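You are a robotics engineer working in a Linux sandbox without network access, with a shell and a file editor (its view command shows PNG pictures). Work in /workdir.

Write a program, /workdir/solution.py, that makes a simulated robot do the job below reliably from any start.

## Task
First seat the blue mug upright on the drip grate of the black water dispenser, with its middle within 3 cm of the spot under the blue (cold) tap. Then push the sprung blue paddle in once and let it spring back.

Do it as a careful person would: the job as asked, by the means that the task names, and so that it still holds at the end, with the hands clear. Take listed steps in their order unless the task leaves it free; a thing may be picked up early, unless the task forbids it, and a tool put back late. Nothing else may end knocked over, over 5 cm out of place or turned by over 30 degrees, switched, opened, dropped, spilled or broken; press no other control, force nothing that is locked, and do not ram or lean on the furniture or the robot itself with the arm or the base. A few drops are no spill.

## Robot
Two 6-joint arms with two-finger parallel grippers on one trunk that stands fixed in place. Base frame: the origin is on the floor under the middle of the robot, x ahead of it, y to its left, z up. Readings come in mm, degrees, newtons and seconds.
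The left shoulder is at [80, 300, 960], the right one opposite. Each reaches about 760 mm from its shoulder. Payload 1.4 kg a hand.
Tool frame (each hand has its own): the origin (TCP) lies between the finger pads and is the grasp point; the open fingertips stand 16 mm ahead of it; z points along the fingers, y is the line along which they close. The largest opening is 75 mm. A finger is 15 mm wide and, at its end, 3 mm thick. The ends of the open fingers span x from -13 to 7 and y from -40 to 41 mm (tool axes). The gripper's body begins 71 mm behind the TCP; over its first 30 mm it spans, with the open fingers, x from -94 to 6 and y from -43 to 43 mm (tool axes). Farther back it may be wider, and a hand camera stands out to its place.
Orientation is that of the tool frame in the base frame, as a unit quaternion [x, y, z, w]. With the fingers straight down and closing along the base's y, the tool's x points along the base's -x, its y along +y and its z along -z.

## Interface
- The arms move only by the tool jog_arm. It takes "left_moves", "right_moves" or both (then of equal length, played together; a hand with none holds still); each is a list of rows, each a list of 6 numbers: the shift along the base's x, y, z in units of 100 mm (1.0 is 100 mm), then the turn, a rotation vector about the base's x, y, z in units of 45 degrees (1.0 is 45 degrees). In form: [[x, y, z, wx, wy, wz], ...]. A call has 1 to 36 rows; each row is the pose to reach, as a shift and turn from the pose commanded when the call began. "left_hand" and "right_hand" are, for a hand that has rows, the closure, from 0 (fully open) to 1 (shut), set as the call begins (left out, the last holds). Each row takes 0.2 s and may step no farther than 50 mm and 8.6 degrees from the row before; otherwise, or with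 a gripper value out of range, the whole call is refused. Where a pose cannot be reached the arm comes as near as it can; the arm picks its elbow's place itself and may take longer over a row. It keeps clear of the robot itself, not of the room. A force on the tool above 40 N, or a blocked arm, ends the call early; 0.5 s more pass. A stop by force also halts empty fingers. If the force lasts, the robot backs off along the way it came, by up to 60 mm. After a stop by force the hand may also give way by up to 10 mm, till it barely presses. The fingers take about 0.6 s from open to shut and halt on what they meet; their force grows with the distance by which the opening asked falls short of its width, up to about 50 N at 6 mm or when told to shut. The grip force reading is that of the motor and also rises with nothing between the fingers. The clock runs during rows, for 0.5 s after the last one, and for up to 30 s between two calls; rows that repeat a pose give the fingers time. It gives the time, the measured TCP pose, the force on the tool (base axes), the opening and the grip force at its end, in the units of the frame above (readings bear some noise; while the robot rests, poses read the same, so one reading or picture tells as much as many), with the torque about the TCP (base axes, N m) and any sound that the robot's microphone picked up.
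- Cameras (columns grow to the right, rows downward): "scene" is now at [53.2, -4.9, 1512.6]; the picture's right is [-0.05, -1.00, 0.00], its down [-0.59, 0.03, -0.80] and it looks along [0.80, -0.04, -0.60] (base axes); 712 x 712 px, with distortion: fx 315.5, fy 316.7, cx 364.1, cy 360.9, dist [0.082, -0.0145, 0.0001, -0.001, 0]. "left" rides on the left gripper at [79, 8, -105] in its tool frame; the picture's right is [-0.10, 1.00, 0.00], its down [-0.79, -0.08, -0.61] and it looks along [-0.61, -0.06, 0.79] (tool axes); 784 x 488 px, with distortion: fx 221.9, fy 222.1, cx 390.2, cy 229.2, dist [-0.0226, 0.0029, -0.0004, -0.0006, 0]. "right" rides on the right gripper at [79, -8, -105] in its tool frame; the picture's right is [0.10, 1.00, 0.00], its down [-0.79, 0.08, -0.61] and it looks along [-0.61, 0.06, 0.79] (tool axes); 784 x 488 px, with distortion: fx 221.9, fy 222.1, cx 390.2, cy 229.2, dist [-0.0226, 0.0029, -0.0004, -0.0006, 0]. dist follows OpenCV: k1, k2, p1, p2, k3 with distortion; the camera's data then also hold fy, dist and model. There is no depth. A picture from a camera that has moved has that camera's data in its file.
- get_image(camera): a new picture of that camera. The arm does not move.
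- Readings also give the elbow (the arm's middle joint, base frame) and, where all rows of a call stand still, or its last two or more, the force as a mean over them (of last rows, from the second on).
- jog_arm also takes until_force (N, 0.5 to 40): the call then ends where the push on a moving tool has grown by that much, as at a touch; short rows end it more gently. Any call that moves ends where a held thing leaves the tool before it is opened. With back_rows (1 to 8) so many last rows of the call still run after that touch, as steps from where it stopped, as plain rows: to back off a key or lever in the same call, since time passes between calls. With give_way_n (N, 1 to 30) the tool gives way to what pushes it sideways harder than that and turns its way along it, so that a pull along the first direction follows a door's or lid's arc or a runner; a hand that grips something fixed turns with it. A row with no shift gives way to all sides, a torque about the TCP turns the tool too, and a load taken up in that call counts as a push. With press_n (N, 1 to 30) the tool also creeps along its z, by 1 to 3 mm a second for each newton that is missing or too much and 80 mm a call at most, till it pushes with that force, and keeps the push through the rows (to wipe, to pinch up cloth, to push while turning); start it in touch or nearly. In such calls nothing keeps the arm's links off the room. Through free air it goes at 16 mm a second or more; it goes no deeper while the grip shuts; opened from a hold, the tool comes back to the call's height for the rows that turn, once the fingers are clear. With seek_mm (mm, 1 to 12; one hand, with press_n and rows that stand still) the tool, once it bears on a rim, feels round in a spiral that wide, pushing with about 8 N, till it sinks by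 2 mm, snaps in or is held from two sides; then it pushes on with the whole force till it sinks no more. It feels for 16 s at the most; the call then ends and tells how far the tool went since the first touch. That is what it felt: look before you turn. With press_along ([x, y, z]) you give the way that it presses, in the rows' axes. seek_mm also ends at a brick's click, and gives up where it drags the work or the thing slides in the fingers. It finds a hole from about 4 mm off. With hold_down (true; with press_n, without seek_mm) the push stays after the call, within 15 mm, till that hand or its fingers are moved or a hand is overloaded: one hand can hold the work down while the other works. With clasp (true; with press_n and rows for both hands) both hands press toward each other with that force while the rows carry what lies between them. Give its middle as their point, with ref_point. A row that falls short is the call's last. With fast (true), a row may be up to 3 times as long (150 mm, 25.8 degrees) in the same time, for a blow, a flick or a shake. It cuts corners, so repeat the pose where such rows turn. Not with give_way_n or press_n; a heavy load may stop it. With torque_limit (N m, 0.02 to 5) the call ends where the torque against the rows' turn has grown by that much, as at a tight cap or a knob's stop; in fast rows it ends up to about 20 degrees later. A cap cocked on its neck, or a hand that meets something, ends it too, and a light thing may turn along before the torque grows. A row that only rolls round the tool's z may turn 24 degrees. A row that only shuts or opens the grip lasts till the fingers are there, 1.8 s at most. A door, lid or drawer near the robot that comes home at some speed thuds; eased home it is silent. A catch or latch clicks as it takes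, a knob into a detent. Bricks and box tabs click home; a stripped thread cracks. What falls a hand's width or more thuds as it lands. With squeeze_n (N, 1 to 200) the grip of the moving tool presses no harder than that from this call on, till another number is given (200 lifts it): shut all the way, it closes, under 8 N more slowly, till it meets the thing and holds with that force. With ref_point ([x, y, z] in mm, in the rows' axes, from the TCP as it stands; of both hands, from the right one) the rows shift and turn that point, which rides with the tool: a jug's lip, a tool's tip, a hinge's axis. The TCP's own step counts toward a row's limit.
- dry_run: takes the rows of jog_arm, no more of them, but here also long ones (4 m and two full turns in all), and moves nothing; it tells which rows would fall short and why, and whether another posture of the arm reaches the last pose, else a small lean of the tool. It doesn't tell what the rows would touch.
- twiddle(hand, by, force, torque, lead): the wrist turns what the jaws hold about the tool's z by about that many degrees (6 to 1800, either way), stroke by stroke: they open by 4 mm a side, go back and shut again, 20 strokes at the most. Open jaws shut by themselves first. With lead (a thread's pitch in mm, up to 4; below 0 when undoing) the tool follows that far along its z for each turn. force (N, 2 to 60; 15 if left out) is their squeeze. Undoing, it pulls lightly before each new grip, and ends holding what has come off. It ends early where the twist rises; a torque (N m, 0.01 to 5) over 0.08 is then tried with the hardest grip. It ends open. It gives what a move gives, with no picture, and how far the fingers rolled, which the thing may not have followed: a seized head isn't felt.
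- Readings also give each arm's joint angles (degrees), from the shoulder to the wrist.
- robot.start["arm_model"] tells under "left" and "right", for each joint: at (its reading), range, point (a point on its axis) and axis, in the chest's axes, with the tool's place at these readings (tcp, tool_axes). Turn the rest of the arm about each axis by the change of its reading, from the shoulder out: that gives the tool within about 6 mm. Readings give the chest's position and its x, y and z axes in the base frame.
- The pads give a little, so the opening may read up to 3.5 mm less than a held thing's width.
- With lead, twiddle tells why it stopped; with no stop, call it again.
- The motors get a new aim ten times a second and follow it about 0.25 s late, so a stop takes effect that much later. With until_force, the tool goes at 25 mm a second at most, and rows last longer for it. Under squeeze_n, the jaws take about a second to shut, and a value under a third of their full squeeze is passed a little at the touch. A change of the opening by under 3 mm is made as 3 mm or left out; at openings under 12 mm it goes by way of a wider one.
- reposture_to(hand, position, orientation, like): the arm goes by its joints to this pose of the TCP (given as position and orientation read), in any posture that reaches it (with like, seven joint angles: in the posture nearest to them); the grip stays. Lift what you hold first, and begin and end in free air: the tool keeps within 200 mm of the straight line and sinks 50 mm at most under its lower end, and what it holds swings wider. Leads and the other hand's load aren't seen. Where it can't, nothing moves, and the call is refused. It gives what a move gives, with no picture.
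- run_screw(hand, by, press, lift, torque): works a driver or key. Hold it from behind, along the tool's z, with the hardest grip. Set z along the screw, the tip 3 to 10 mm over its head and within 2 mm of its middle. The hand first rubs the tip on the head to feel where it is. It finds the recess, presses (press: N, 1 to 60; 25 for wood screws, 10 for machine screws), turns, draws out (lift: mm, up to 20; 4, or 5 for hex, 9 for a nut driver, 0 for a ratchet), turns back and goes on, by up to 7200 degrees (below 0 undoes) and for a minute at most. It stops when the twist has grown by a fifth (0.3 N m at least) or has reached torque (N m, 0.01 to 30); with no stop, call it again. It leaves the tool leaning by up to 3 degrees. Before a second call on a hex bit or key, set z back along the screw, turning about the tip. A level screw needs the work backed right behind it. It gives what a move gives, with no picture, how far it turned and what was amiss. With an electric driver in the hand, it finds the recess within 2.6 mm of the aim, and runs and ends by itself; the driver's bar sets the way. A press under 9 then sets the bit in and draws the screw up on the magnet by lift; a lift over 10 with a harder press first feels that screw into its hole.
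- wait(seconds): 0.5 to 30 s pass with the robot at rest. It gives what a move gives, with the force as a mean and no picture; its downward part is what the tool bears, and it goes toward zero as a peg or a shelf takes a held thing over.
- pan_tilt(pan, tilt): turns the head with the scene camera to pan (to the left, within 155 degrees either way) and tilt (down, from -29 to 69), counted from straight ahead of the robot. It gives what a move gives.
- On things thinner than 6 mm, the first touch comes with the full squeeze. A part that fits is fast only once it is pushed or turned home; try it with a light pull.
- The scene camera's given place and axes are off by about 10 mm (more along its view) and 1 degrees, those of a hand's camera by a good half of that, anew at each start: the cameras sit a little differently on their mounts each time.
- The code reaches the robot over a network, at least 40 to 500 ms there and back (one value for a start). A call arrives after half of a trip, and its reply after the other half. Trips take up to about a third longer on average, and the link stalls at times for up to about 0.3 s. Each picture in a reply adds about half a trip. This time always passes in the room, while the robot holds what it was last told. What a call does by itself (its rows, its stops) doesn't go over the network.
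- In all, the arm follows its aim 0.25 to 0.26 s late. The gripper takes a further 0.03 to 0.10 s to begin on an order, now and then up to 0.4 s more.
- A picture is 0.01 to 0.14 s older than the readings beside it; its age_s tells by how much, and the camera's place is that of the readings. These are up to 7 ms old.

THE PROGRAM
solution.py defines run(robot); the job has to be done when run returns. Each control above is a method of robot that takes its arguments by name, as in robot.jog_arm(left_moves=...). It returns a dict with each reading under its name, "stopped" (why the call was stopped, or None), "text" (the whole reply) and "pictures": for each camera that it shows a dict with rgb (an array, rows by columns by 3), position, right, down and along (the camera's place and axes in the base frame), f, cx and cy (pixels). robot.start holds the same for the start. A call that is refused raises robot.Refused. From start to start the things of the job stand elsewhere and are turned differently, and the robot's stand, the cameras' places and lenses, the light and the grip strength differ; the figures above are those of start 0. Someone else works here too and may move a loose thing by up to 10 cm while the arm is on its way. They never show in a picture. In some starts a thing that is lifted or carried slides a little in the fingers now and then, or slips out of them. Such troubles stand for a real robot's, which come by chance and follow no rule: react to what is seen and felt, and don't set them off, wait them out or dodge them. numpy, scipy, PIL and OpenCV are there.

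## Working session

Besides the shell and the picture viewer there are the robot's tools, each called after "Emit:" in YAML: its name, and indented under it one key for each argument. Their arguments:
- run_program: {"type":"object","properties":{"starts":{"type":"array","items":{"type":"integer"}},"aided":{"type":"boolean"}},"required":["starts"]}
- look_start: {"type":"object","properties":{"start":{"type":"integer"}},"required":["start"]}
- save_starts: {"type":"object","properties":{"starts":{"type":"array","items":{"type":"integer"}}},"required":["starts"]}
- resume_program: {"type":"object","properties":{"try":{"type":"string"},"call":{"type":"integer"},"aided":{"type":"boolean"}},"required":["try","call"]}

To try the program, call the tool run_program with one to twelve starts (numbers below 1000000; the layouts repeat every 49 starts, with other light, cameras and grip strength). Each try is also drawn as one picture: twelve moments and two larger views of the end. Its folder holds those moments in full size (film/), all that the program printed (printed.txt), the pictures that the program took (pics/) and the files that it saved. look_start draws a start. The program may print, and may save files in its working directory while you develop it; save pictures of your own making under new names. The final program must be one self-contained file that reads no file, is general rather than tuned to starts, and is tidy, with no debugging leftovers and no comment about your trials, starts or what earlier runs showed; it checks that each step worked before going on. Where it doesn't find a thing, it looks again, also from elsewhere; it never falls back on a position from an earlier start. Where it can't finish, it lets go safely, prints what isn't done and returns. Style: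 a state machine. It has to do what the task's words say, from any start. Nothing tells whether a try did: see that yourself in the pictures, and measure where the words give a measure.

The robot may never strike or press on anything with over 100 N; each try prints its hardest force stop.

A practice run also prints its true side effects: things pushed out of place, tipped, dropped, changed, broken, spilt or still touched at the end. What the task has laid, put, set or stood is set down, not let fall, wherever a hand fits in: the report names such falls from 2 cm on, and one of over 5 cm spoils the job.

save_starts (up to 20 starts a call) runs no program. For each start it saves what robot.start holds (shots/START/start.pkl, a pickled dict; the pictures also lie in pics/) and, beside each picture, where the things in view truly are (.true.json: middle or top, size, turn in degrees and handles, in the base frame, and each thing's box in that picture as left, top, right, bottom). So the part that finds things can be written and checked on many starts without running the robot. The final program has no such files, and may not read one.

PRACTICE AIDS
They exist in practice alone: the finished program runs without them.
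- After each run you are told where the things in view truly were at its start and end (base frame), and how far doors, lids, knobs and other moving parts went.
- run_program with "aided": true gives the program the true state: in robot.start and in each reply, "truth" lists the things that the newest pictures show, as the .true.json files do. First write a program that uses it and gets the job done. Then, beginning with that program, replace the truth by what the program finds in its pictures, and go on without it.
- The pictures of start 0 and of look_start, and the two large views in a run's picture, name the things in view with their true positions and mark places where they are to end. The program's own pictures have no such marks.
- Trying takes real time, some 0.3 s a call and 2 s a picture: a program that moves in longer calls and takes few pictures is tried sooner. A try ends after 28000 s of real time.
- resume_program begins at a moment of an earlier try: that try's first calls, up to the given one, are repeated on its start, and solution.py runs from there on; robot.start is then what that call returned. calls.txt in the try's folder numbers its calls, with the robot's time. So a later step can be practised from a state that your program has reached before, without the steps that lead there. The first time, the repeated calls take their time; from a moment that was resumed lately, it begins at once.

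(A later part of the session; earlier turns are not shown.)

Emit:
run_program:
  starts: [148,150,156,157,161,162,165,168,173,174,175,176]

```text
start 148: the program ran to its end; ended at 116 s after 69 calls; force stops 0; side effects: none; picture: runs/023_start148/film.png
truly, at the start (base frame, mm): mug middle [618.0, -105.0, 972.0], turned -89.0 degrees; cold water drip grate top [765.0, 50.0, 965.0], turned -89.0 degrees; cold water paddle middle [711.0, 49.0, 1188.0], turned to -0.0 degrees (shut 0.0, open 9.0); cup lid middle [740.0, 384.0, 936.0], turned 99.0 degrees; cup lid middle [740.0, 384.0, 944.0], turned 23.0 degrees; cup lid middle [740.0, 384.0, 953.0], turned 135.0 degrees; cup lid middle [740.0, 384.0, 962.0], turned 82.0 degrees; cup lid middle [740.0, 384.0, 971.0], turned 168.0 degrees; cup lid middle [740.0, 384.0, 980.0], turned -159.0 degrees; cup lid middle [740.0, 384.0, 989.0], turned -58.0 degrees; cup lid middle [740.0, 384.0, 998.0], turned -158.0 degrees; cup lid middle [740.0, 384.0, 1007.0], turned -132.0 degrees; cup lid middle [740.0, 384.0, 1016.0], turned 129.0 degrees; cup lid middle [740.0, 384.0, 1025.0], turned -129.0 degrees; cup lid middle [740.0, 384.0, 1033.0], turned 100.0 degrees; cup lid middle [740.0, 384.0, 1042.0], turned 172.0 degrees
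truly, at the end (base frame, mm): mug middle [753.0, 60.0, 1012.0], turned 172.0 degrees; cold water drip grate top [765.0, 50.0, 965.0], turned -89.0 degrees; cold water paddle middle [711.0, 49.0, 1188.0], turned to -0.0 degrees (shut 0.0, open 9.0); cup lid middle [740.0, 384.0, 1069.0], turned -171.0 degrees; cup lid middle [740.0, 384.0, 1078.0], turned -24.0 degrees; cup lid middle [740.0, 384.0, 1060.0], turned -168.0 degrees; cup lid middle [740.0, 384.0, 1051.0], turned 59.0 degrees; cup lid middle [740.0, 384.0, 1042.0], turned 172.0 degrees; cup lid middle [740.0, 384.0, 1033.0], turned 100.0 degrees; cup lid middle [740.0, 384.0, 1025.0], turned -129.0 degrees; cup lid middle [740.0, 384.0, 1016.0], turned 129.0 degrees; cup lid middle [740.0, 384.0, 1007.0], turned -132.0 degrees; cup lid middle [740.0, 384.0, 998.0], turned -158.0 degrees; cup lid middle [740.0, 384.0, 989.0], turned -58.0 degrees; cup lid middle [740.0, 384.0, 980.0], turned -159.0 degrees; cup lid middle [740.0, 384.0, 971.0], turned 168.0 degrees
truly, parts that move: cold water paddle turns from 0 (shut) to 9 (open) degrees: -0 at the start, -0 to 9 on the way, -0 at the end; coffee drawer slides from 0 (shut) to 360 (open) mm: 0 at the start, 0 to 0 on the way, 0 at the end; hot water paddle turns from 0 (shut) to 9 (open) degrees: -0 at the start, -0 to -0 on the way, -0 at the end; hot water safety key slides from 0 (shut) to 3 (open) mm: -0 at the start, -0 to -0 on the way, -0 at the end; carafe regular key slides from 0 (shut) to 3 (open) mm: -0 at the start, -0 to -0 on the way, -0 at the end; large regular key slides from 0 (shut) to 3 (open) mm: -0 at the start, -0 to -0 on the way, -0 at the end; small regular key slides from 0 (shut) to 3 (open) mm: -0 at the start, -0 to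 -0 on the way, -0 at the end; coffee stop key slides from 0 (shut) to 3 (open) mm: -0 at the start, -0 to -0 on the way, -0 at the end
Done: the mug stands under the cold tap, and the paddle was pushed once.

start 150: the program ran to its end; ended at 102 s after 73 calls; force stops 0; side effects: none; picture: runs/023_start150/film.png
truly, at the start (base frame, mm): mug middle [595.0, 60.0, 978.0], turned -89.0 degrees; cold water drip grate top [731.0, 14.0, 971.0], turned -89.0 degrees; cold water paddle middle [677.0, 13.0, 1194.0], turned to -0.0 degrees (shut 0.0, open 9.0); cup lid middle [707.0, 348.0, 942.0], turned 99.0 degrees; cup lid middle [707.0, 348.0, 950.0], turned 23.0 degrees; cup lid middle [707.0, 348.0, 959.0], turned 135.0 degrees; cup lid middle [707.0, 348.0, 968.0], turned 82.0 degrees; cup lid middle [707.0, 348.0, 977.0], turned 168.0 degrees; cup lid middle [707.0, 348.0, 986.0], turned -159.0 degrees; cup lid middle [707.0, 348.0, 995.0], turned -58.0 degrees; cup lid middle [707.0, 348.0, 1004.0], turned -158.0 degrees; cup lid middle [707.0, 348.0, 1013.0], turned -132.0 degrees; cup lid middle [707.0, 348.0, 1022.0], turned 129.0 degrees; cup lid middle [707.0, 348.0, 1031.0], turned -129.0 degrees; cup lid middle [707.0, 348.0, 1039.0], turned 100.0 degrees; cup lid middle [707.0, 348.0, 1048.0], turned 172.0 degrees
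truly, at the end (base frame, mm): mug middle [564.0, 115.0, 978.0], turned 170.0 degrees; cold water drip grate top [731.0, 14.0, 971.0], turned -89.0 degrees; cold water paddle middle [677.0, 13.0, 1194.0], turned to -0.0 degrees (shut 0.0, open 9.0); cup lid middle [707.0, 348.0, 1084.0], turned -24.0 degrees; cup lid middle [707.0, 348.0, 1075.0], turned -171.0 degrees; cup lid middle [707.0, 348.0, 1066.0], turned -168.0 degrees; cup lid middle [707.0, 348.0, 1057.0], turned 59.0 degrees; cup lid middle [707.0, 348.0, 1048.0], turned 172.0 degrees; cup lid middle [707.0, 348.0, 1039.0], turned 100.0 degrees; cup lid middle [707.0, 348.0, 1031.0], turned -129.0 degrees; cup lid middle [707.0, 348.0, 1022.0], turned 129.0 degrees; cup lid middle [707.0, 348.0, 1013.0], turned -132.0 degrees; cup lid middle [707.0, 348.0, 1004.0], turned -158.0 degrees; stirrer pot middle [730.0, -575.0, 998.0], turned -109.0 degrees; cup lid middle [707.0, 348.0, 995.0], turned -58.0 degrees; cup lid middle [707.0, 348.0, 986.0], turned -159.0 degrees
truly, parts that move: cold water paddle turns from 0 (shut) to 9 (open) degrees: -0 at the start, -0 to -0 on the way, -0 at the end; coffee drawer slides from 0 (shut) to 360 (open) mm: 0 at the start, 0 to 0 on the way, 0 at the end; hot water paddle turns from 0 (shut) to 9 (open) degrees: -0 at the start, -0 to -0 on the way, -0 at the end; hot water safety key slides from 0 (shut) to 3 (open) mm: -0 at the start, -0 to -0 on the way, -0 at the end; carafe regular key slides from 0 (shut) to 3 (open) mm: -0 at the start, -0 to -0 on the way, -0 at the end; large regular key slides from 0 (shut) to 3 (open) mm: -0 at the start, -0 to -0 on the way, -0 at the end; cup drawer slides from 0 (shut) to 360 (open) mm: 0 at the start, 0 to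 0 on the way, 0 at the end
Move interrupted (right hand out of reach).
Move interrupted (right hand out of reach).
Move interrupted (right hand out of reach).
Move interrupted (right hand out of reach).
Move interrupted (right hand out of reach).
Move interrupted (right hand out of reach).
Move interrupted (right hand out of reach).
Move interrupted (right hand out of reach).
Move interrupted (right hand out of reach).
Move interrupted (right hand out of reach).
Move interrupted (right hand out of reach).
Move interrupted (right hand out of reach).
Move interrupted (right hand out of reach).
Move interrupted (right hand out of reach).
Move interrupted (right hand out of reach).
Not done: seating the mug and pushing the paddle (no progress at the step 'recover').

start 156: the program ran to its end; ended at 72 s after 57 calls; force stops 0; side effects: none; picture: runs/023_start156/film.png
truly, at the start (base frame, mm): mug middle [561.0, -61.0, 979.0], turned -86.0 degrees; cold water drip grate top [733.0, 24.0, 972.0], turned -86.0 degrees; cold water paddle middle [679.0, 20.0, 1196.0], turned to -0.0 degrees (shut 0.0, open 9.0); cup lid middle [689.0, 355.0, 943.0], turned 102.0 degrees; cup lid middle [689.0, 355.0, 952.0], turned 26.0 degrees; cup lid middle [689.0, 355.0, 961.0], turned 138.0 degrees; cup lid middle [689.0, 355.0, 970.0], turned 85.0 degrees; cup lid middle [689.0, 355.0, 979.0], turned 171.0 degrees; cup lid middle [689.0, 355.0, 987.0], turned -155.0 degrees; cup lid middle [690.0, 356.0, 996.0], turned -55.0 degrees; cup lid middle [690.0, 356.0, 1005.0], turned -155.0 degrees; cup lid middle [690.0, 356.0, 1014.0], turned -129.0 degrees; cup lid middle [690.0, 356.0, 1023.0], turned 132.0 degrees; cup lid middle [690.0, 356.0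, 1032.0], turned -126.0 degrees; cup lid middle [690.0, 356.0, 1041.0], turned 103.0 degrees; cup lid middle [690.0, 356.0, 1050.0], turned 175.0 degrees
truly, at the end (base frame, mm): mug middle [721.0, 21.0, 1019.0], turned -162.0 degrees; cold water drip grate top [733.0, 24.0, 972.0], turned -86.0 degrees; cold water paddle middle [679.0, 20.0, 1196.0], turned to -0.0 degrees (shut 0.0, open 9.0); cup lid middle [690.0, 356.0, 1086.0], turned -21.0 degrees; cup lid middle [689.0, 356.0, 1077.0], turned -168.0 degrees; cup lid middle [690.0, 356.0, 1068.0], turned -165.0 degrees; cup lid middle [690.0, 356.0, 1059.0], turned 62.0 degrees; cup lid middle [690.0, 356.0, 1050.0], turned 175.0 degrees; cup lid middle [690.0, 356.0, 1041.0], turned 103.0 degrees; cup lid middle [690.0, 356.0, 1032.0], turned -126.0 degrees; cup lid middle [690.0, 356.0, 1023.0], turned 132.0 degrees; cup lid middle [690.0, 356.0, 1014.0], turned -129.0 degrees; cup lid middle [690.0, 356.0, 1005.0], turned -155.0 degrees; cup lid middle [690.0, 356.0, 996.0], turned -55.0 degrees; cup lid middle [689.0, 355.0, 987.0], turned -155.0 degrees; cup lid middle [689.0, 355.0, 979.0], turned 171.0 degrees
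truly, parts that move: cold water paddle turns from 0 (shut) to 9 (open) degrees: -0 at the start, -0 to 9 on the way, -0 at the end; coffee drawer slides from 0 (shut) to 360 (open) mm: 0 at the start, 0 to 0 on the way, 0 at the end; hot water paddle turns from 0 (shut) to 9 (open) degrees: -0 at the start, -0 to -0 on the way, -0 at the end; hot water safety key slides from 0 (shut) to 3 (open) mm: -0 at the start, -0 to -0 on the way, -0 at the end; carafe regular key slides from 0 (shut) to 3 (open) mm: -0 at the start, -0 to -0 on the way, -0 at the end; large regular key slides from 0 (shut) to 3 (open) mm: -0 at the start, -0 to -0 on the way, -0 at the end; cup drawer slides from 0 (shut) to 360 (open) mm: 0 at the start, 0 to 0 on the way, 0 at the end; small regular key slides from 0 (shut) to 3 (open) mm: -0 at the start, -0 to -0 on the way, -0 at the end
Done: the mug stands under the cold tap, and the paddle was pushed once.

start 157: the program ran to its end; ended at 92 s after 59 calls; force stops 0; side effects: none; picture: runs/023_start157/film.png
truly, at the start (base frame, mm): mug middle [581.0, -163.0, 981.0], turned -84.0 degrees; cold water drip grate top [730.0, -39.0, 974.0], turned -84.0 degrees; cold water paddle middle [676.0, -44.0, 1197.0], turned to -0.0 degrees (shut 0.0, open 9.0); cup lid middle [679.0, 292.0, 944.0], turned 103.0 degrees; cup lid middle [679.0, 292.0, 953.0], turned 28.0 degrees; cup lid middle [679.0, 292.0, 962.0], turned 140.0 degrees; cup lid middle [679.0, 292.0, 971.0], turned 86.0 degrees; coffee drawer middle [758.0, -308.0, 768.0], slid to 0.0 (shut 0.0, open 360.0); cup lid middle [679.0, 292.0, 980.0], turned 172.0 degrees; cup lid middle [679.0, 292.0, 989.0], turned -154.0 degrees; cup lid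 middle [679.0, 292.0, 998.0], turned -54.0 degrees; cup lid middle [679.0, 292.0, 1007.0], turned -153.0 degrees; cup lid middle [679.0, 292.0, 1016.0], turned -128.0 degrees; cup lid middle [679.0, 292.0, 1025.0], turned 133.0 degrees; cup lid middle [679.0, 292.0, 1033.0], turned -124.0 degrees; cup lid middle [679.0, 292.0, 1042.0], turned 105.0 degrees
truly, at the end (base frame, mm): mug middle [718.0, -38.0, 1021.0], turned -165.0 degrees; cold water drip grate top [730.0, -39.0, 974.0], turned -84.0 degrees; cold water paddle middle [676.0, -44.0, 1197.0], turned to -0.0 degrees (shut 0.0, open 9.0); cup lid middle [679.0, 292.0, 1087.0], turned -20.0 degrees; cup lid middle [679.0, 292.0, 1078.0], turned -167.0 degrees; cup lid middle [679.0, 292.0, 1069.0], turned -163.0 degrees; cup lid middle [679.0, 292.0, 1060.0], turned 63.0 degrees; cup lid middle [679.0, 292.0, 1051.0], turned 176.0 degrees; cup lid middle [679.0, 292.0, 1042.0], turned 105.0 degrees; cup lid middle [679.0, 292.0, 1033.0], turned -124.0 degrees; cup lid middle [679.0, 292.0, 1025.0], turned 133.0 degrees; cup lid middle [679.0, 292.0, 1016.0], turned -128.0 degrees; cup lid middle [679.0, 292.0, 1007.0], turned -153.0 degrees; cup lid middle [679.0, 292.0, 998.0], turned -54.0 degrees; cup lid middle [679.0, 292.0, 989.0], turned -154.0 degrees; creamer cup middle [706.0, 526.0, 1009.0], turned 124.0 degrees
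truly, parts that move: cold water paddle turns from 0 (shut) to 9 (open) degrees: -0 at the start, -0 to 8.6 on the way, -0 at the end; coffee drawer slides from 0 (shut) to 360 (open) mm: 0 at the start, 0 to 0 on the way, 0 at the end; hot water paddle turns from 0 (shut) to 9 (open) degrees: -0 at the start, -0 to -0 on the way, -0 at the end; hot water safety key slides from 0 (shut) to 3 (open) mm: -0 at the start, -0 to -0 on the way, -0 at the end; carafe regular key slides from 0 (shut) to 3 (open) mm: -0 at the start, -0 to -0 on the way, -0 at the end; coffee stop key slides from 0 (shut) to 3 (open) mm: -0 at the start, -0 to -0 on the way, -0 at the end; large regular key slides from 0 (shut) to 3 (open) mm: -0 at the start, -0 to -0 on the way, -0 at the end; cup drawer slides from 0 (shut) to 360 (open) mm: 0 at the start, 0 to 0 on the way, 0 at the end
Done: the mug stands under the cold tap, and the paddle was pushed once.

start 161: the program ran to its end; ended at 91 s after 67 calls; force stops 0; side effects: none; picture: runs/023_start161/film.png
truly, at the start (base frame, mm): mug middle [561.0, 140.0, 971.0], turned -91.0 degrees; cold water drip grate top [685.0, -8.0, 963.0], turned -91.0 degrees; cold water paddle middle [631.0, -7.0, 1187.0], turned to -0.0 degrees (shut 0.0, open 9.0); cup lid middle [670.0, 326.0, 934.0], turned 97.0 degrees; cup lid middle [670.0, 326.0, 943.0], turned 21.0 degrees; cup lid middle [670.0, 326.0, 952.0], turned 133.0 degrees; cup lid middle [670.0, 326.0, 961.0], turned 80.0 degrees; cup lid middle [670.0, 326.0, 970.0], turned 166.0 degrees; cup lid middle [670.0, 326.0, 979.0], turned -160.0 degrees; cup lid middle [670.0, 326.0, 987.0], turned -60.0 degrees; cup lid middle [670.0, 326.0,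 996.0], turned -160.0 degrees; cup lid middle [670.0, 326.0, 1005.0], turned -134.0 degrees; cup lid middle [670.0, 326.0, 1014.0], turned 127.0 degrees; cup lid middle [670.0, 326.0, 1023.0], turned -130.0 degrees; cup lid middle [670.0, 326.0, 1032.0], turned 99.0 degrees; coffee drawer middle [683.0, -279.0, 758.0], slid to 0.0 (shut 0.0, open 360.0)
truly, at the end (base frame, mm): mug middle [677.0, -5.0, 1011.0], turned -176.0 degrees; cold water drip grate top [685.0, -8.0, 963.0], turned -91.0 degrees; cold water paddle middle [631.0, -7.0, 1187.0], turned to -0.0 degrees (shut 0.0, open 9.0); cup lid middle [670.0, 326.0, 1077.0], turned -26.0 degrees; cup lid middle [670.0, 326.0, 1068.0], turned -173.0 degrees; cup lid middle [670.0, 326.0, 1059.0], turned -169.0 degrees; cup lid middle [670.0, 326.0, 1050.0], turned 57.0 degrees; cup lid middle [670.0, 326.0, 1041.0], turned 170.0 degrees; cup lid middle [670.0, 326.0, 1032.0], turned 99.0 degrees; cup lid middle [670.0, 326.0, 1023.0], turned -130.0 degrees; cup lid middle [670.0, 326.0, 1014.0], turned 127.0 degrees; cup lid middle [670.0, 326.0, 1005.0], turned -134.0 degrees; cup lid middle [670.0, 326.0, 996.0], turned -160.0 degrees; cup lid middle [670.0, 326.0, 987.0], turned -60.0 degrees; cup lid middle [670.0, 326.0, 979.0], turned -160.0 degrees; stirrer pot middle [666.0, -597.0, 991.0], turned -111.0 degrees
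truly, parts that move: cold water paddle turns from 0 (shut) to 9 (open) degrees: -0 at the start, -0 to 9 on the way, -0 at the end; coffee drawer slides from 0 (shut) to 360 (open) mm: 0 at the start, 0 to 0 on the way, 0 at the end; hot water paddle turns from 0 (shut) to 9 (open) degrees: -0 at the start, -0 to -0 on the way, -0 at the end; hot water safety key slides from 0 (shut) to 3 (open) mm: -0 at the start, -0 to -0 on the way, -0 at the end; carafe regular key slides from 0 (shut) to 3 (open) mm: -0 at the start, -0 to -0 on the way, -0 at the end; cup drawer slides from 0 (shut) to 360 (open) mm: 0 at the start, 0 to 0 on the way, 0 at the end; large regular key slides from 0 (shut) to 3 (open) mm: -0 at the start, -0 to -0 on the way, -0 at the end; small regular key slides from 0 (shut) to 3 (open) mm: -0 at the start, -0 to -0 on the way, -0 at the end
Done: the mug stands under the cold tap, and the paddle was pushed once.

start 162: the program ran to its end; ended at 86 s after 57 calls; force stops 0; side effects: none; picture: runs/023_start162/film.png
truly, at the start (base frame, mm): mug middle [530.0, 156.0, 969.0], turned -86.0 degrees; cold water drip grate top [713.0, 95.0, 961.0], turned -86.0 degrees; cold water paddle middle [659.0, 91.0, 1185.0], turned to -0.0 degrees (shut 0.0, open 9.0); cup lid middle [671.0, 427.0, 932.0], turned 102.0 degrees; cup lid middle [671.0, 427.0, 941.0], turned 26.0 degrees; cup lid middle [671.0, 427.0, 950.0], turned 138.0 degrees; cup lid middle [671.0, 427.0, 959.0], turned 85.0 degrees; cup lid middle [671.0, 427.0, 968.0], turned 171.0 degrees; cup lid middle [671.0, 427.0, 977.0], turned -156.0 degrees; cup lid middle [671.0, 427.0, 986.0], turned -55.0 degrees; cup lid middle [671.0, 427.0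, 995.0], turned -155.0 degrees; cup lid middle [671.0, 427.0, 1004.0], turned -129.0 degrees; cup lid middle [671.0, 427.0, 1012.0], turned 132.0 degrees; cup lid middle [671.0, 427.0, 1021.0], turned -126.0 degrees; cup lid middle [671.0, 427.0, 1030.0], turned 103.0 degrees; cup drawer middle [702.0, 267.0, 756.0], slid to 0.0 (shut 0.0, open 360.0)
truly, at the end (base frame, mm): mug middle [705.0, 99.0, 1009.0], turned -165.0 degrees; cold water paddle middle [659.0, 91.0, 1185.0], turned to -0.0 degrees (shut 0.0, open 9.0); cup lid middle [671.0, 427.0, 1075.0], turned -21.0 degrees; cup lid middle [671.0, 427.0, 1066.0], turned -168.0 degrees; cup lid middle [671.0, 427.0, 1057.0], turned -165.0 degrees; cup lid middle [671.0, 427.0, 1048.0], turned 61.0 degrees; cup lid middle [671.0, 427.0, 1039.0], turned 175.0 degrees; cup lid middle [671.0, 427.0, 1030.0], turned 103.0 degrees; cup lid middle [671.0, 427.0, 1021.0], turned -126.0 degrees; cup lid middle [671.0, 427.0, 1012.0], turned 132.0 degrees; cup lid middle [671.0, 427.0, 1004.0], turned -129.0 degrees; cup lid middle [671.0, 427.0, 995.0], turned -155.0 degrees; cup lid middle [671.0, 427.0, 986.0], turned -55.0 degrees; cup lid middle [671.0, 427.0, 977.0], turned -156.0 degrees; cup lid middle [671.0, 427.0, 968.0], turned 171.0 degrees; cup lid middle [671.0, 427.0, 959.0], turned 85.0 degrees
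truly, parts that move: cold water paddle turns from 0 (shut) to 9 (open) degrees: -0 at the start, -0 to 8.7 on the way, -0 at the end; cup drawer slides from 0 (shut) to 360 (open) mm: 0 at the start, 0 to 0 on the way, 0 at the end; coffee drawer slides from 0 (shut) to 360 (open) mm: 0 at the start, 0 to 0 on the way, 0 at the end; hot water paddle turns from 0 (shut) to 9 (open) degrees: -0 at the start, -0 to -0 on the way, -0 at the end; hot water safety key slides from 0 (shut) to 3 (open) mm: -0 at the start, -0 to -0 on the way, -0 at the end; carafe regular key slides from 0 (shut) to 3 (open) mm: -0 at the start, -0 to -0 on the way, -0 at the end; large regular key slides from 0 (shut) to 3 (open) mm: -0 at the start, -0 to -0 on the way, -0 at the end; small regular key slides from 0 (shut) to 3 (open) mm: -0 at the start, -0 to -0 on the way, -0 at the end
Done: the mug stands under the cold tap, and the paddle was pushed once.

start 165: the program ran to its end; ended at 79 s after 55 calls; force stops 0; side effects: none; picture: runs/023_start165/film.png
truly, at the start (base frame, mm): mug middle [548.0, -212.0, 969.0], turned -91.0 degrees; cold water drip grate top [696.0, -71.0, 962.0], turned -91.0 degrees; cold water paddle middle [642.0, -70.0, 1186.0], turned to -0.0 degrees (shut 0.0, open 9.0); cup lid middle [683.0, 263.0, 933.0], turned 97.0 degrees; cup lid middle [683.0, 263.0, 942.0], turned 21.0 degrees; cup lid middle [683.0, 263.0, 951.0], turned 133.0 degrees; cup lid middle [683.0, 263.0, 960.0], turned 80.0 degrees; cup lid middle [683.0, 263.0, 969.0], turned 166.0 degrees; cup lid middle [683.0, 263.0, 977.0], turned -161.0 degrees; cup lid middle [683.0, 263.0, 986.0], turned -60.0 degrees; cup lid middle [683.0, 263.0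, 995.0], turned -160.0 degrees; cup lid middle [683.0, 263.0, 1004.0], turned -134.0 degrees; cup lid middle [683.0, 263.0, 1013.0], turned 127.0 degrees; cup lid middle [683.0, 263.0, 1022.0], turned -131.0 degrees; cup lid middle [683.0, 263.0, 1031.0], turned 98.0 degrees; coffee drawer middle [693.0, -342.0, 757.0], slid to 0.0 (shut 0.0, open 360.0)
truly, at the end (base frame, mm): mug middle [689.0, -67.0, 1009.0], turned -171.0 degrees; cold water drip grate top [696.0, -71.0, 962.0], turned -91.0 degrees; cold water paddle middle [642.0, -70.0, 1186.0], turned to -0.0 degrees (shut 0.0, open 9.0); cup lid middle [683.0, 263.0, 1076.0], turned -26.0 degrees; cup lid middle [683.0, 263.0, 1067.0], turned -173.0 degrees; cup lid middle [683.0, 263.0, 1058.0], turned -170.0 degrees; cup lid middle [683.0, 263.0, 1049.0], turned 57.0 degrees; cup lid middle [683.0, 263.0, 1040.0], turned 170.0 degrees; cup lid middle [683.0, 263.0, 1031.0], turned 98.0 degrees; cup lid middle [683.0, 263.0, 1022.0], turned -131.0 degrees; cup lid middle [683.0, 263.0, 1013.0], turned 127.0 degrees; cup lid middle [683.0, 263.0, 1004.0], turned -134.0 degrees; cup lid middle [683.0, 263.0, 995.0], turned -160.0 degrees; cup lid middle [683.0, 263.0, 986.0], turned -60.0 degrees; cup lid middle [683.0, 263.0, 977.0], turned -161.0 degrees; cup lid middle [683.0, 263.0, 969.0], turned 166.0 degrees
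truly, parts that move: cold water paddle turns from 0 (shut) to 9 (open) degrees: -0 at the start, -0 to 8.6 on the way, -0 at the end; coffee drawer slides from 0 (shut) to 360 (open) mm: 0 at the start, 0 to 0 on the way, 0 at the end; hot water paddle turns from 0 (shut) to 9 (open) degrees: -0 at the start, -0 to -0 on the way, -0 at the end; hot water safety key slides from 0 (shut) to 3 (open) mm: -0 at the start, -0 to -0 on the way, -0 at the end; carafe regular key slides from 0 (shut) to 3 (open) mm: -0 at the start, -0 to -0 on the way, -0 at the end; large regular key slides from 0 (shut) to 3 (open) mm: -0 at the start, -0 to -0 on the way, -0 at the end; coffee stop key slides from 0 (shut) to 3 (open) mm: -0 at the start, -0 to -0 on the way, -0 at the end; cup drawer slides from 0 (shut) to 360 (open) mm: 0 at the start, 0 to 0 on the way, 0 at the end
Done: the mug stands under the cold tap, and the paddle was pushed once.

start 168: the program ran to its end; ended at 91 s after 56 calls; force stops 0; side effects: none; picture: runs/023_start168/film.png
truly, at the start (base frame, mm): mug middle [566.0, -132.0, 973.0], turned -86.0 degrees; cold water drip grate top [738.0, -41.0, 966.0], turned -86.0 degrees; cold water paddle middle [684.0, -45.0, 1189.0], turned to -0.0 degrees (shut 0.0, open 9.0); cup lid middle [694.0, 291.0, 937.0], turned 102.0 degrees; cup lid middle [694.0, 291.0, 946.0], turned 26.0 degrees; cup lid middle [694.0, 291.0, 954.0], turned 139.0 degrees; cup lid middle [694.0, 291.0, 963.0], turned 85.0 degrees; cup lid middle [694.0, 291.0, 972.0], turned 171.0 degrees; cup lid middle [694.0, 291.0, 981.0], turned -155.0 degrees; cup lid middle [694.0, 291.0, 990.0], turned -55.0 degrees; cup lid middle [694.0, 291.0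, 999.0], turned -155.0 degrees; cup lid middle [694.0, 291.0, 1008.0], turned -129.0 degrees; cup lid middle [694.0, 291.0, 1017.0], turned 132.0 degrees; cup lid middle [694.0, 291.0, 1026.0], turned -125.0 degrees; cup lid middle [694.0, 291.0, 1035.0], turned 104.0 degrees; cup lid middle [694.0, 291.0, 1043.0], turned 175.0 degrees
truly, at the end (base frame, mm): mug middle [731.0, -34.0, 1013.0], turned -167.0 degrees; cold water drip grate top [738.0, -41.0, 966.0], turned -86.0 degrees; cold water paddle middle [684.0, -45.0, 1189.0], turned to -0.0 degrees (shut 0.0, open 9.0); cup lid middle [694.0, 291.0, 1070.0], turned -168.0 degrees; cup lid middle [694.0, 291.0, 1061.0], turned -164.0 degrees; cup lid middle [694.0, 291.0, 1079.0], turned -21.0 degrees; cup lid middle [694.0, 291.0, 1052.0], turned 62.0 degrees; cup lid middle [694.0, 291.0, 1043.0], turned 175.0 degrees; cup lid middle [694.0, 291.0, 1035.0], turned 104.0 degrees; cup lid middle [694.0, 291.0, 1026.0], turned -125.0 degrees; cup lid middle [694.0, 291.0, 1017.0], turned 132.0 degrees; cup lid middle [694.0, 291.0, 1008.0], turned -129.0 degrees; cup lid middle [694.0, 291.0, 999.0], turned -155.0 degrees; cup lid middle [694.0, 291.0, 990.0], turned -55.0 degrees; cup lid middle [694.0, 291.0, 981.0], turned -155.0 degrees; cup lid middle [694.0, 291.0, 972.0], turned 171.0 degrees
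truly, parts that move: cold water paddle turns from 0 (shut) to 9 (open) degrees: -0 at the start, -0 to 9 on the way, -0 at the end; coffee drawer slides from 0 (shut) to 360 (open) mm: 0 at the start, 0 to 0 on the way, 0 at the end; hot water paddle turns from 0 (shut) to 9 (open) degrees: -0 at the start, -0 to -0 on the way, -0 at the end; hot water safety key slides from 0 (shut) to 3 (open) mm: -0 at the start, -0 to -0 on the way, -0 at the end; carafe regular key slides from 0 (shut) to 3 (open) mm: -0 at the start, -0 to -0 on the way, -0 at the end; large regular key slides from 0 (shut) to 3 (open) mm: -0 at the start, -0 to -0 on the way, -0 at the end; cup drawer slides from 0 (shut) to 360 (open) mm: 0 at the start, 0 to 0 on the way, 0 at the end; small regular key slides from 0 (shut) to 3 (open) mm: -0 at the start, -0 to -0 on the way, -0 at the end
Done: the mug stands under the cold tap, and the paddle was pushed once.

start 173: the program ran to its end; ended at 80 s after 57 calls; force stops 0; side effects: none; picture: runs/023_start173/film.png
truly, at the start (base frame, mm): mug middle [617.0, 91.0, 980.0], turned -93.0 degrees; cold water drip grate top [735.0, -35.0, 973.0], turned -93.0 degrees; cold water paddle middle [681.0, -32.0, 1196.0], turned to -0.0 degrees (shut 0.0, open 9.0); cup lid middle [735.0, 299.0, 944.0], turned 95.0 degrees; cup lid middle [735.0, 299.0, 953.0], turned 19.0 degrees; coffee drawer middle [722.0, -306.0, 767.0], slid to 0.0 (shut 0.0, open 360.0); cup lid middle [735.0, 299.0, 962.0], turned 131.0 degrees; cup lid middle [735.0, 299.0, 971.0], turned 78.0 degrees; cup lid middle [735.0, 299.0, 979.0], turned 164.0 degrees; cup lid middle [735.0, 299.0, 988.0], turned -163.0 degrees; cup lid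 middle [735.0, 299.0, 997.0], turned -62.0 degrees; cup lid middle [735.0, 299.0, 1006.0], turned -162.0 degrees; cup lid middle [735.0, 299.0, 1015.0], turned -137.0 degrees; cup lid middle [735.0, 299.0, 1024.0], turned 124.0 degrees; cup lid middle [735.0, 299.0, 1033.0], turned -133.0 degrees; cup lid middle [735.0, 299.0, 1042.0], turned 96.0 degrees
truly, at the end (base frame, mm): mug middle [726.0, -32.0, 1020.0], turned -174.0 degrees; cold water drip grate top [735.0, -35.0, 973.0], turned -93.0 degrees; cold water paddle middle [681.0, -32.0, 1196.0], turned to -0.0 degrees (shut 0.0, open 9.0); stirrer middle [686.0, -637.0, 1002.0], turned 114.0 degrees; stirrer pot middle [691.0, -622.0, 1000.0], turned -113.0 degrees; stirrer middle [691.0, -653.0, 1006.0], turned 95.0 degrees; carafe decaf key middle [655.0, -479.0, 1365.0], slid to -0.0 (shut 0.0, open 3.0)
truly, parts that move: cold water paddle turns from 0 (shut) to 9 (open) degrees: -0 at the start, -0 to 9 on the way, -0 at the end; coffee drawer slides from 0 (shut) to 360 (open) mm: 0 at the start, 0 to 0 on the way, 0 at the end; carafe decaf key slides from 0 (shut) to 3 (open) mm: -0 at the start, -0 to -0 on the way, -0 at the end; hot water paddle turns from 0 (shut) to 9 (open) degrees: -0 at the start, -0 to -0 on the way, -0 at the end; hot water safety key slides from 0 (shut) to 3 (open) mm: -0 at the start, -0 to -0 on the way, -0 at the end; carafe regular key slides from 0 (shut) to 3 (open) mm: -0 at the start, -0 to -0 on the way, -0 at the end; large regular key slides from 0 (shut) to 3 (open) mm: -0 at the start, -0 to -0 on the way, -0 at the end; small regular key slides from 0 (shut) to 3 (open) mm: -0 at the start, -0 to -0 on the way, -0 at the end
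Done: the mug stands under the cold tap, and the paddle was pushed once.

start 174: the program ran to its end; ended at 79 s after 58 calls; force stops 0; side effects: none; picture: runs/023_start174/film.png
truly, at the start (base frame, mm): mug middle [574.0, -223.0, 981.0], turned -95.0 degrees; cold water drip grate top [720.0, -7.0, 973.0], turned -95.0 degrees; cold water paddle middle [666.0, -3.0, 1197.0], turned to -0.0 degrees (shut 0.0, open 9.0); cup lid middle [730.0, 327.0, 944.0], turned 93.0 degrees; cup lid middle [730.0, 327.0, 953.0], turned 17.0 degrees; cup lid middle [730.0, 327.0, 962.0], turned 129.0 degrees; cup lid middle [730.0, 327.0, 971.0], turned 76.0 degrees; cup lid middle [730.0, 327.0, 980.0], turned 162.0 degrees; cup lid middle [730.0, 327.0, 989.0], turned -165.0 degrees; cup lid middle [730.0, 327.0, 998.0], turned -64.0 degrees; cup lid middle [730.0, 327.0, 1007.0], turned -164.0 degrees; cup lid middle [730.0, 327.0, 1016.0], turned -138.0 degrees; cup lid middle [730.0, 327.0, 1024.0], turned 123.0 degrees; cup lid middle [730.0, 327.0, 1033.0], turned -135.0 degrees; cup lid middle [730.0, 327.0, 1042.0], turned 94.0 degrees; cup lid middle [730.0, 327.0, 1051.0], turned 166.0 degrees
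truly, at the end (base frame, mm): mug middle [712.0, -4.0, 1021.0], turned -175.0 degrees; cold water drip grate top [720.0, -7.0, 973.0], turned -95.0 degrees; cold water paddle middle [666.0, -3.0, 1197.0], turned to -0.0 degrees (shut 0.0, open 9.0); stirrer middle [652.0, -607.0, 1003.0], turned 112.0 degrees; stirrer pot middle [657.0, -593.0, 1001.0], turned -115.0 degrees; stirrer middle [656.0, -623.0, 1007.0], turned 93.0 degrees; stirrer middle [682.0, -610.0, 1007.0], turned 144.0 degrees; carafe decaf key middle [626.0, -449.0, 1365.0], slid to -0.0 (shut 0.0, open 3.0); cup lid middle [730.0, 327.0, 1087.0], turned -30.0 degrees; cup lid middle [730.0, 327.0, 1078.0], turned -177.0 degrees; cup lid middle [730.0, 327.0, 1069.0], turned -174.0 degrees; cup lid middle [730.0, 327.0, 1060.0], turned 53.0 degrees; cup lid middle [730.0, 327.0, 1051.0], turned 166.0 degrees; cup lid middle [730.0, 327.0, 1042.0], turned 94.0 degrees; cup lid middle [730.0, 327.0, 1033.0], turned -135.0 degrees; large decaf key middle [626.0, -449.0, 1394.0], slid to -0.0 (shut 0.0, open 3.0)
truly, parts that move: cold water paddle turns from 0 (shut) to 9 (open) degrees: -0 at the start, -0 to 9 on the way, -0 at the end; coffee drawer slides from 0 (shut) to 360 (open) mm: 0 at the start, 0 to 0 on the way, 0 at the end; carafe decaf key slides from 0 (shut) to 3 (open) mm: -0 at the start, -0 to -0 on the way, -0 at the end; hot water paddle turns from 0 (shut) to 9 (open) degrees: -0 at the start, -0 to -0 on the way, -0 at the end; hot water safety key slides from 0 (shut) to 3 (open) mm: -0 at the start, -0 to -0 on the way, -0 at the end; carafe regular key slides from 0 (shut) to 3 (open) mm: -0 at the start, -0 to -0 on the way, -0 at the end; large regular key slides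 from 0 (shut) to 3 (open) mm: -0 at the start, -0 to -0 on the way, -0 at the end; small regular key slides from 0 (shut) to 3 (open) mm: -0 at the start, -0 to -0 on the way, -0 at the end
Done: the mug stands under the cold tap, and the paddle was pushed once.

start 175: the program ran to its end; ended at 103 s after 78 calls; force stops 0; side effects: none; picture: runs/023_start175/film.png
truly, at the start (base frame, mm): mug middle [606.0, -160.0, 972.0], turned -91.0 degrees; cold water drip grate top [733.0, -52.0, 965.0], turned -91.0 degrees; cold water paddle middle [679.0, -51.0, 1188.0], turned to -0.0 degrees (shut 0.0, open 9.0); cup lid middle [723.0, 282.0, 935.0], turned 96.0 degrees; cup lid middle [723.0, 282.0, 944.0], turned 20.0 degrees; cup lid middle [723.0, 282.0, 953.0], turned 133.0 degrees; cup lid middle [723.0, 282.0, 962.0], turned 79.0 degrees; cup lid middle [723.0, 282.0, 971.0], turned 165.0 degrees; cup lid middle [723.0, 282.0, 980.0], turned -161.0 degrees; cup lid middle [723.0, 282.0, 989.0], turned -61.0 degrees; cup lid middle [723.0, 282.0, 998.0], turned -160.0 degrees; cup lid middle [723.0, 282.0, 1007.0], turned -135.0 degrees; cup lid middle [723.0, 282.0, 1016.0], turned 126.0 degrees; cup lid middle [723.0, 282.0, 1024.0], turned -131.0 degrees; cup lid middle [723.0, 282.0, 1033.0], turned 98.0 degrees; coffee drawer middle [727.0, -323.0, 759.0], slid to 0.0 (shut 0.0, open 360.0)
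truly, at the end (base frame, mm): mug middle [727.0, -47.0, 1012.0], turned -171.0 degrees; cold water drip grate top [733.0, -52.0, 965.0], turned -91.0 degrees; cold water paddle middle [679.0, -51.0, 1188.0], turned to -0.0 degrees (shut 0.0, open 9.0); stirrer pot middle [706.0, -640.0, 992.0], turned -111.0 degrees; stirrer middle [702.0, -655.0, 994.0], turned 116.0 degrees; cup lid middle [723.0, 282.0, 1078.0], turned -27.0 degrees; cup lid middle [723.0, 282.0, 1069.0], turned -174.0 degrees; cup lid middle [723.0, 282.0, 1060.0], turned -170.0 degrees; cup lid middle [723.0, 282.0, 1051.0], turned 56.0 degrees; cup lid middle [723.0, 282.0, 1042.0], turned 169.0 degrees; cup lid middle [723.0, 282.0, 1033.0], turned 98.0 degrees; cup lid middle [723.0, 282.0, 1024.0], turned -131.0 degrees; stirrer middle [707.0, -671.0, 998.0], turned 97.0 degrees; cup lid middle [723.0, 282.0, 1016.0], turned 126.0 degrees; carafe decaf key middle [666.0, -498.0, 1356.0], slid to -0.0 (shut 0.0, open 3.0); cup lid middle [723.0, 282.0, 1007.0], turned -135.0 degrees
truly, parts that move: cold water paddle turns from 0 (shut) to 9 (open) degrees: -0 at the start, -0 to 8.9 on the way, -0 at the end; coffee drawer slides from 0 (shut) to 360 (open) mm: 0 at the start, 0 to 0 on the way, 0 at the end; carafe decaf key slides from 0 (shut) to 3 (open) mm: -0 at the start, -0 to -0 on the way, -0 at the end; coffee stop key slides from 0 (shut) to 3 (open) mm: -0 at the start, -0 to -0 on the way, -0 at the end; hot water paddle turns from 0 (shut) to 9 (open) degrees: -0 at the start, -0 to -0 on the way, -0 at the end; hot water safety key slides from 0 (shut) to 3 (open) mm: -0 at the start, -0 to -0 on the way, -0 at the end; carafe regular key slides from 0 (shut) to 3 (open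) mm: -0 at the start, -0 to -0 on the way, -0 at the end; large regular key slides from 0 (shut) to 3 (open) mm: -0 at the start, -0 to -0 on the way, -0 at the end
Move interrupted (right hand out of reach).
Done: the mug stands under the cold tap, and the paddle was pushed once.

start 176: the program ran to its end; ended at 86 s after 59 calls; force stops 0; side effects: none; picture: runs/023_start176/film.png
truly, at the start (base frame, mm): mug middle [546.0, -72.0, 978.0], turned -87.0 degrees; cold water drip grate top [730.0, -100.0, 971.0], turned -87.0 degrees; cold water paddle middle [676.0, -102.0, 1194.0], turned to -0.0 degrees (shut 0.0, open 9.0); cup lid middle [696.0, 233.0, 942.0], turned 100.0 degrees; cup lid middle [696.0, 233.0, 950.0], turned 25.0 degrees; cup lid middle [696.0, 233.0, 959.0], turned 137.0 degrees; cup lid middle [696.0, 233.0, 968.0], turned 83.0 degrees; cup lid middle [696.0, 233.0, 977.0], turned 169.0 degrees; cup lid middle [696.0, 233.0, 986.0], turned -157.0 degrees; cup lid middle [696.0, 233.0, 995.0], turned -57.0 degrees; cup lid middle [696.0, 233.0, 1004.0], turned -156.0 degrees; cup lid middle [696.0, 233.0, 1013.0], turned -131.0 degrees; cup lid middle [696.0, 233.0, 1022.0], turned 130.0 degrees; cup lid middle [696.0, 233.0, 1031.0], turned -127.0 degrees; cup lid middle [696.0, 233.0, 1039.0], turned 102.0 degrees; cup lid middle [696.0, 233.0, 1048.0], turned 173.0 degrees
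truly, at the end (base frame, mm): mug middle [718.0, -96.0, 1018.0], turned -163.0 degrees; cold water drip grate top [730.0, -100.0, 971.0], turned -87.0 degrees; cold water paddle middle [676.0, -102.0, 1194.0], turned to -0.0 degrees (shut 0.0, open 9.0); cup lid middle [696.0, 233.0, 1084.0], turned -23.0 degrees; cup lid middle [696.0, 233.0, 1075.0], turned -170.0 degrees; cup lid middle [696.0, 233.0, 1066.0], turned -166.0 degrees; cup lid middle [696.0, 233.0, 1057.0], turned 60.0 degrees; cup lid middle [696.0, 233.0, 1048.0], turned 173.0 degrees; cup lid middle [696.0, 233.0, 1039.0], turned 102.0 degrees; cup lid middle [696.0, 233.0, 1031.0], turned -127.0 degrees; cup lid middle [696.0, 233.0, 1022.0], turned 130.0 degrees; cup lid middle [696.0, 233.0, 1013.0], turned -131.0 degrees; cup lid middle [696.0, 233.0, 1004.0], turned -156.0 degrees; cup lid middle [696.0, 233.0, 995.0], turned -57.0 degrees
truly, parts that move: cold water paddle turns from 0 (shut) to 9 (open) degrees: -0 at the start, -0 to 9 on the way, -0 at the end; coffee drawer slides from 0 (shut) to 360 (open) mm: 0 at the start, 0 to 0 on the way, 0 at the end; hot water paddle turns from 0 (shut) to 9 (open) degrees: -0 at the start, -0 to -0 on the way, -0 at the end; hot water safety key slides from 0 (shut) to 3 (open) mm: -0 at the start, -0 to -0 on the way, -0 at the end; carafe regular key slides from 0 (shut) to 3 (open) mm: -0 at the start, -0 to -0 on the way, -0 at the end; large regular key slides from 0 (shut) to 3 (open) mm: -0 at the start, -0 to -0 on the way, -0 at the end; cup drawer slides from 0 (shut) to 360 (open) mm: 0 at the start, 0 to 0 on the way, 0 at the end; small regular key slides from 0 (shut) to 3 (open) mm: -0 at the start, -0 to -0 on the way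, -0 at the end
Done: the mug stands under the cold tap, and the paddle was pushed once.
```

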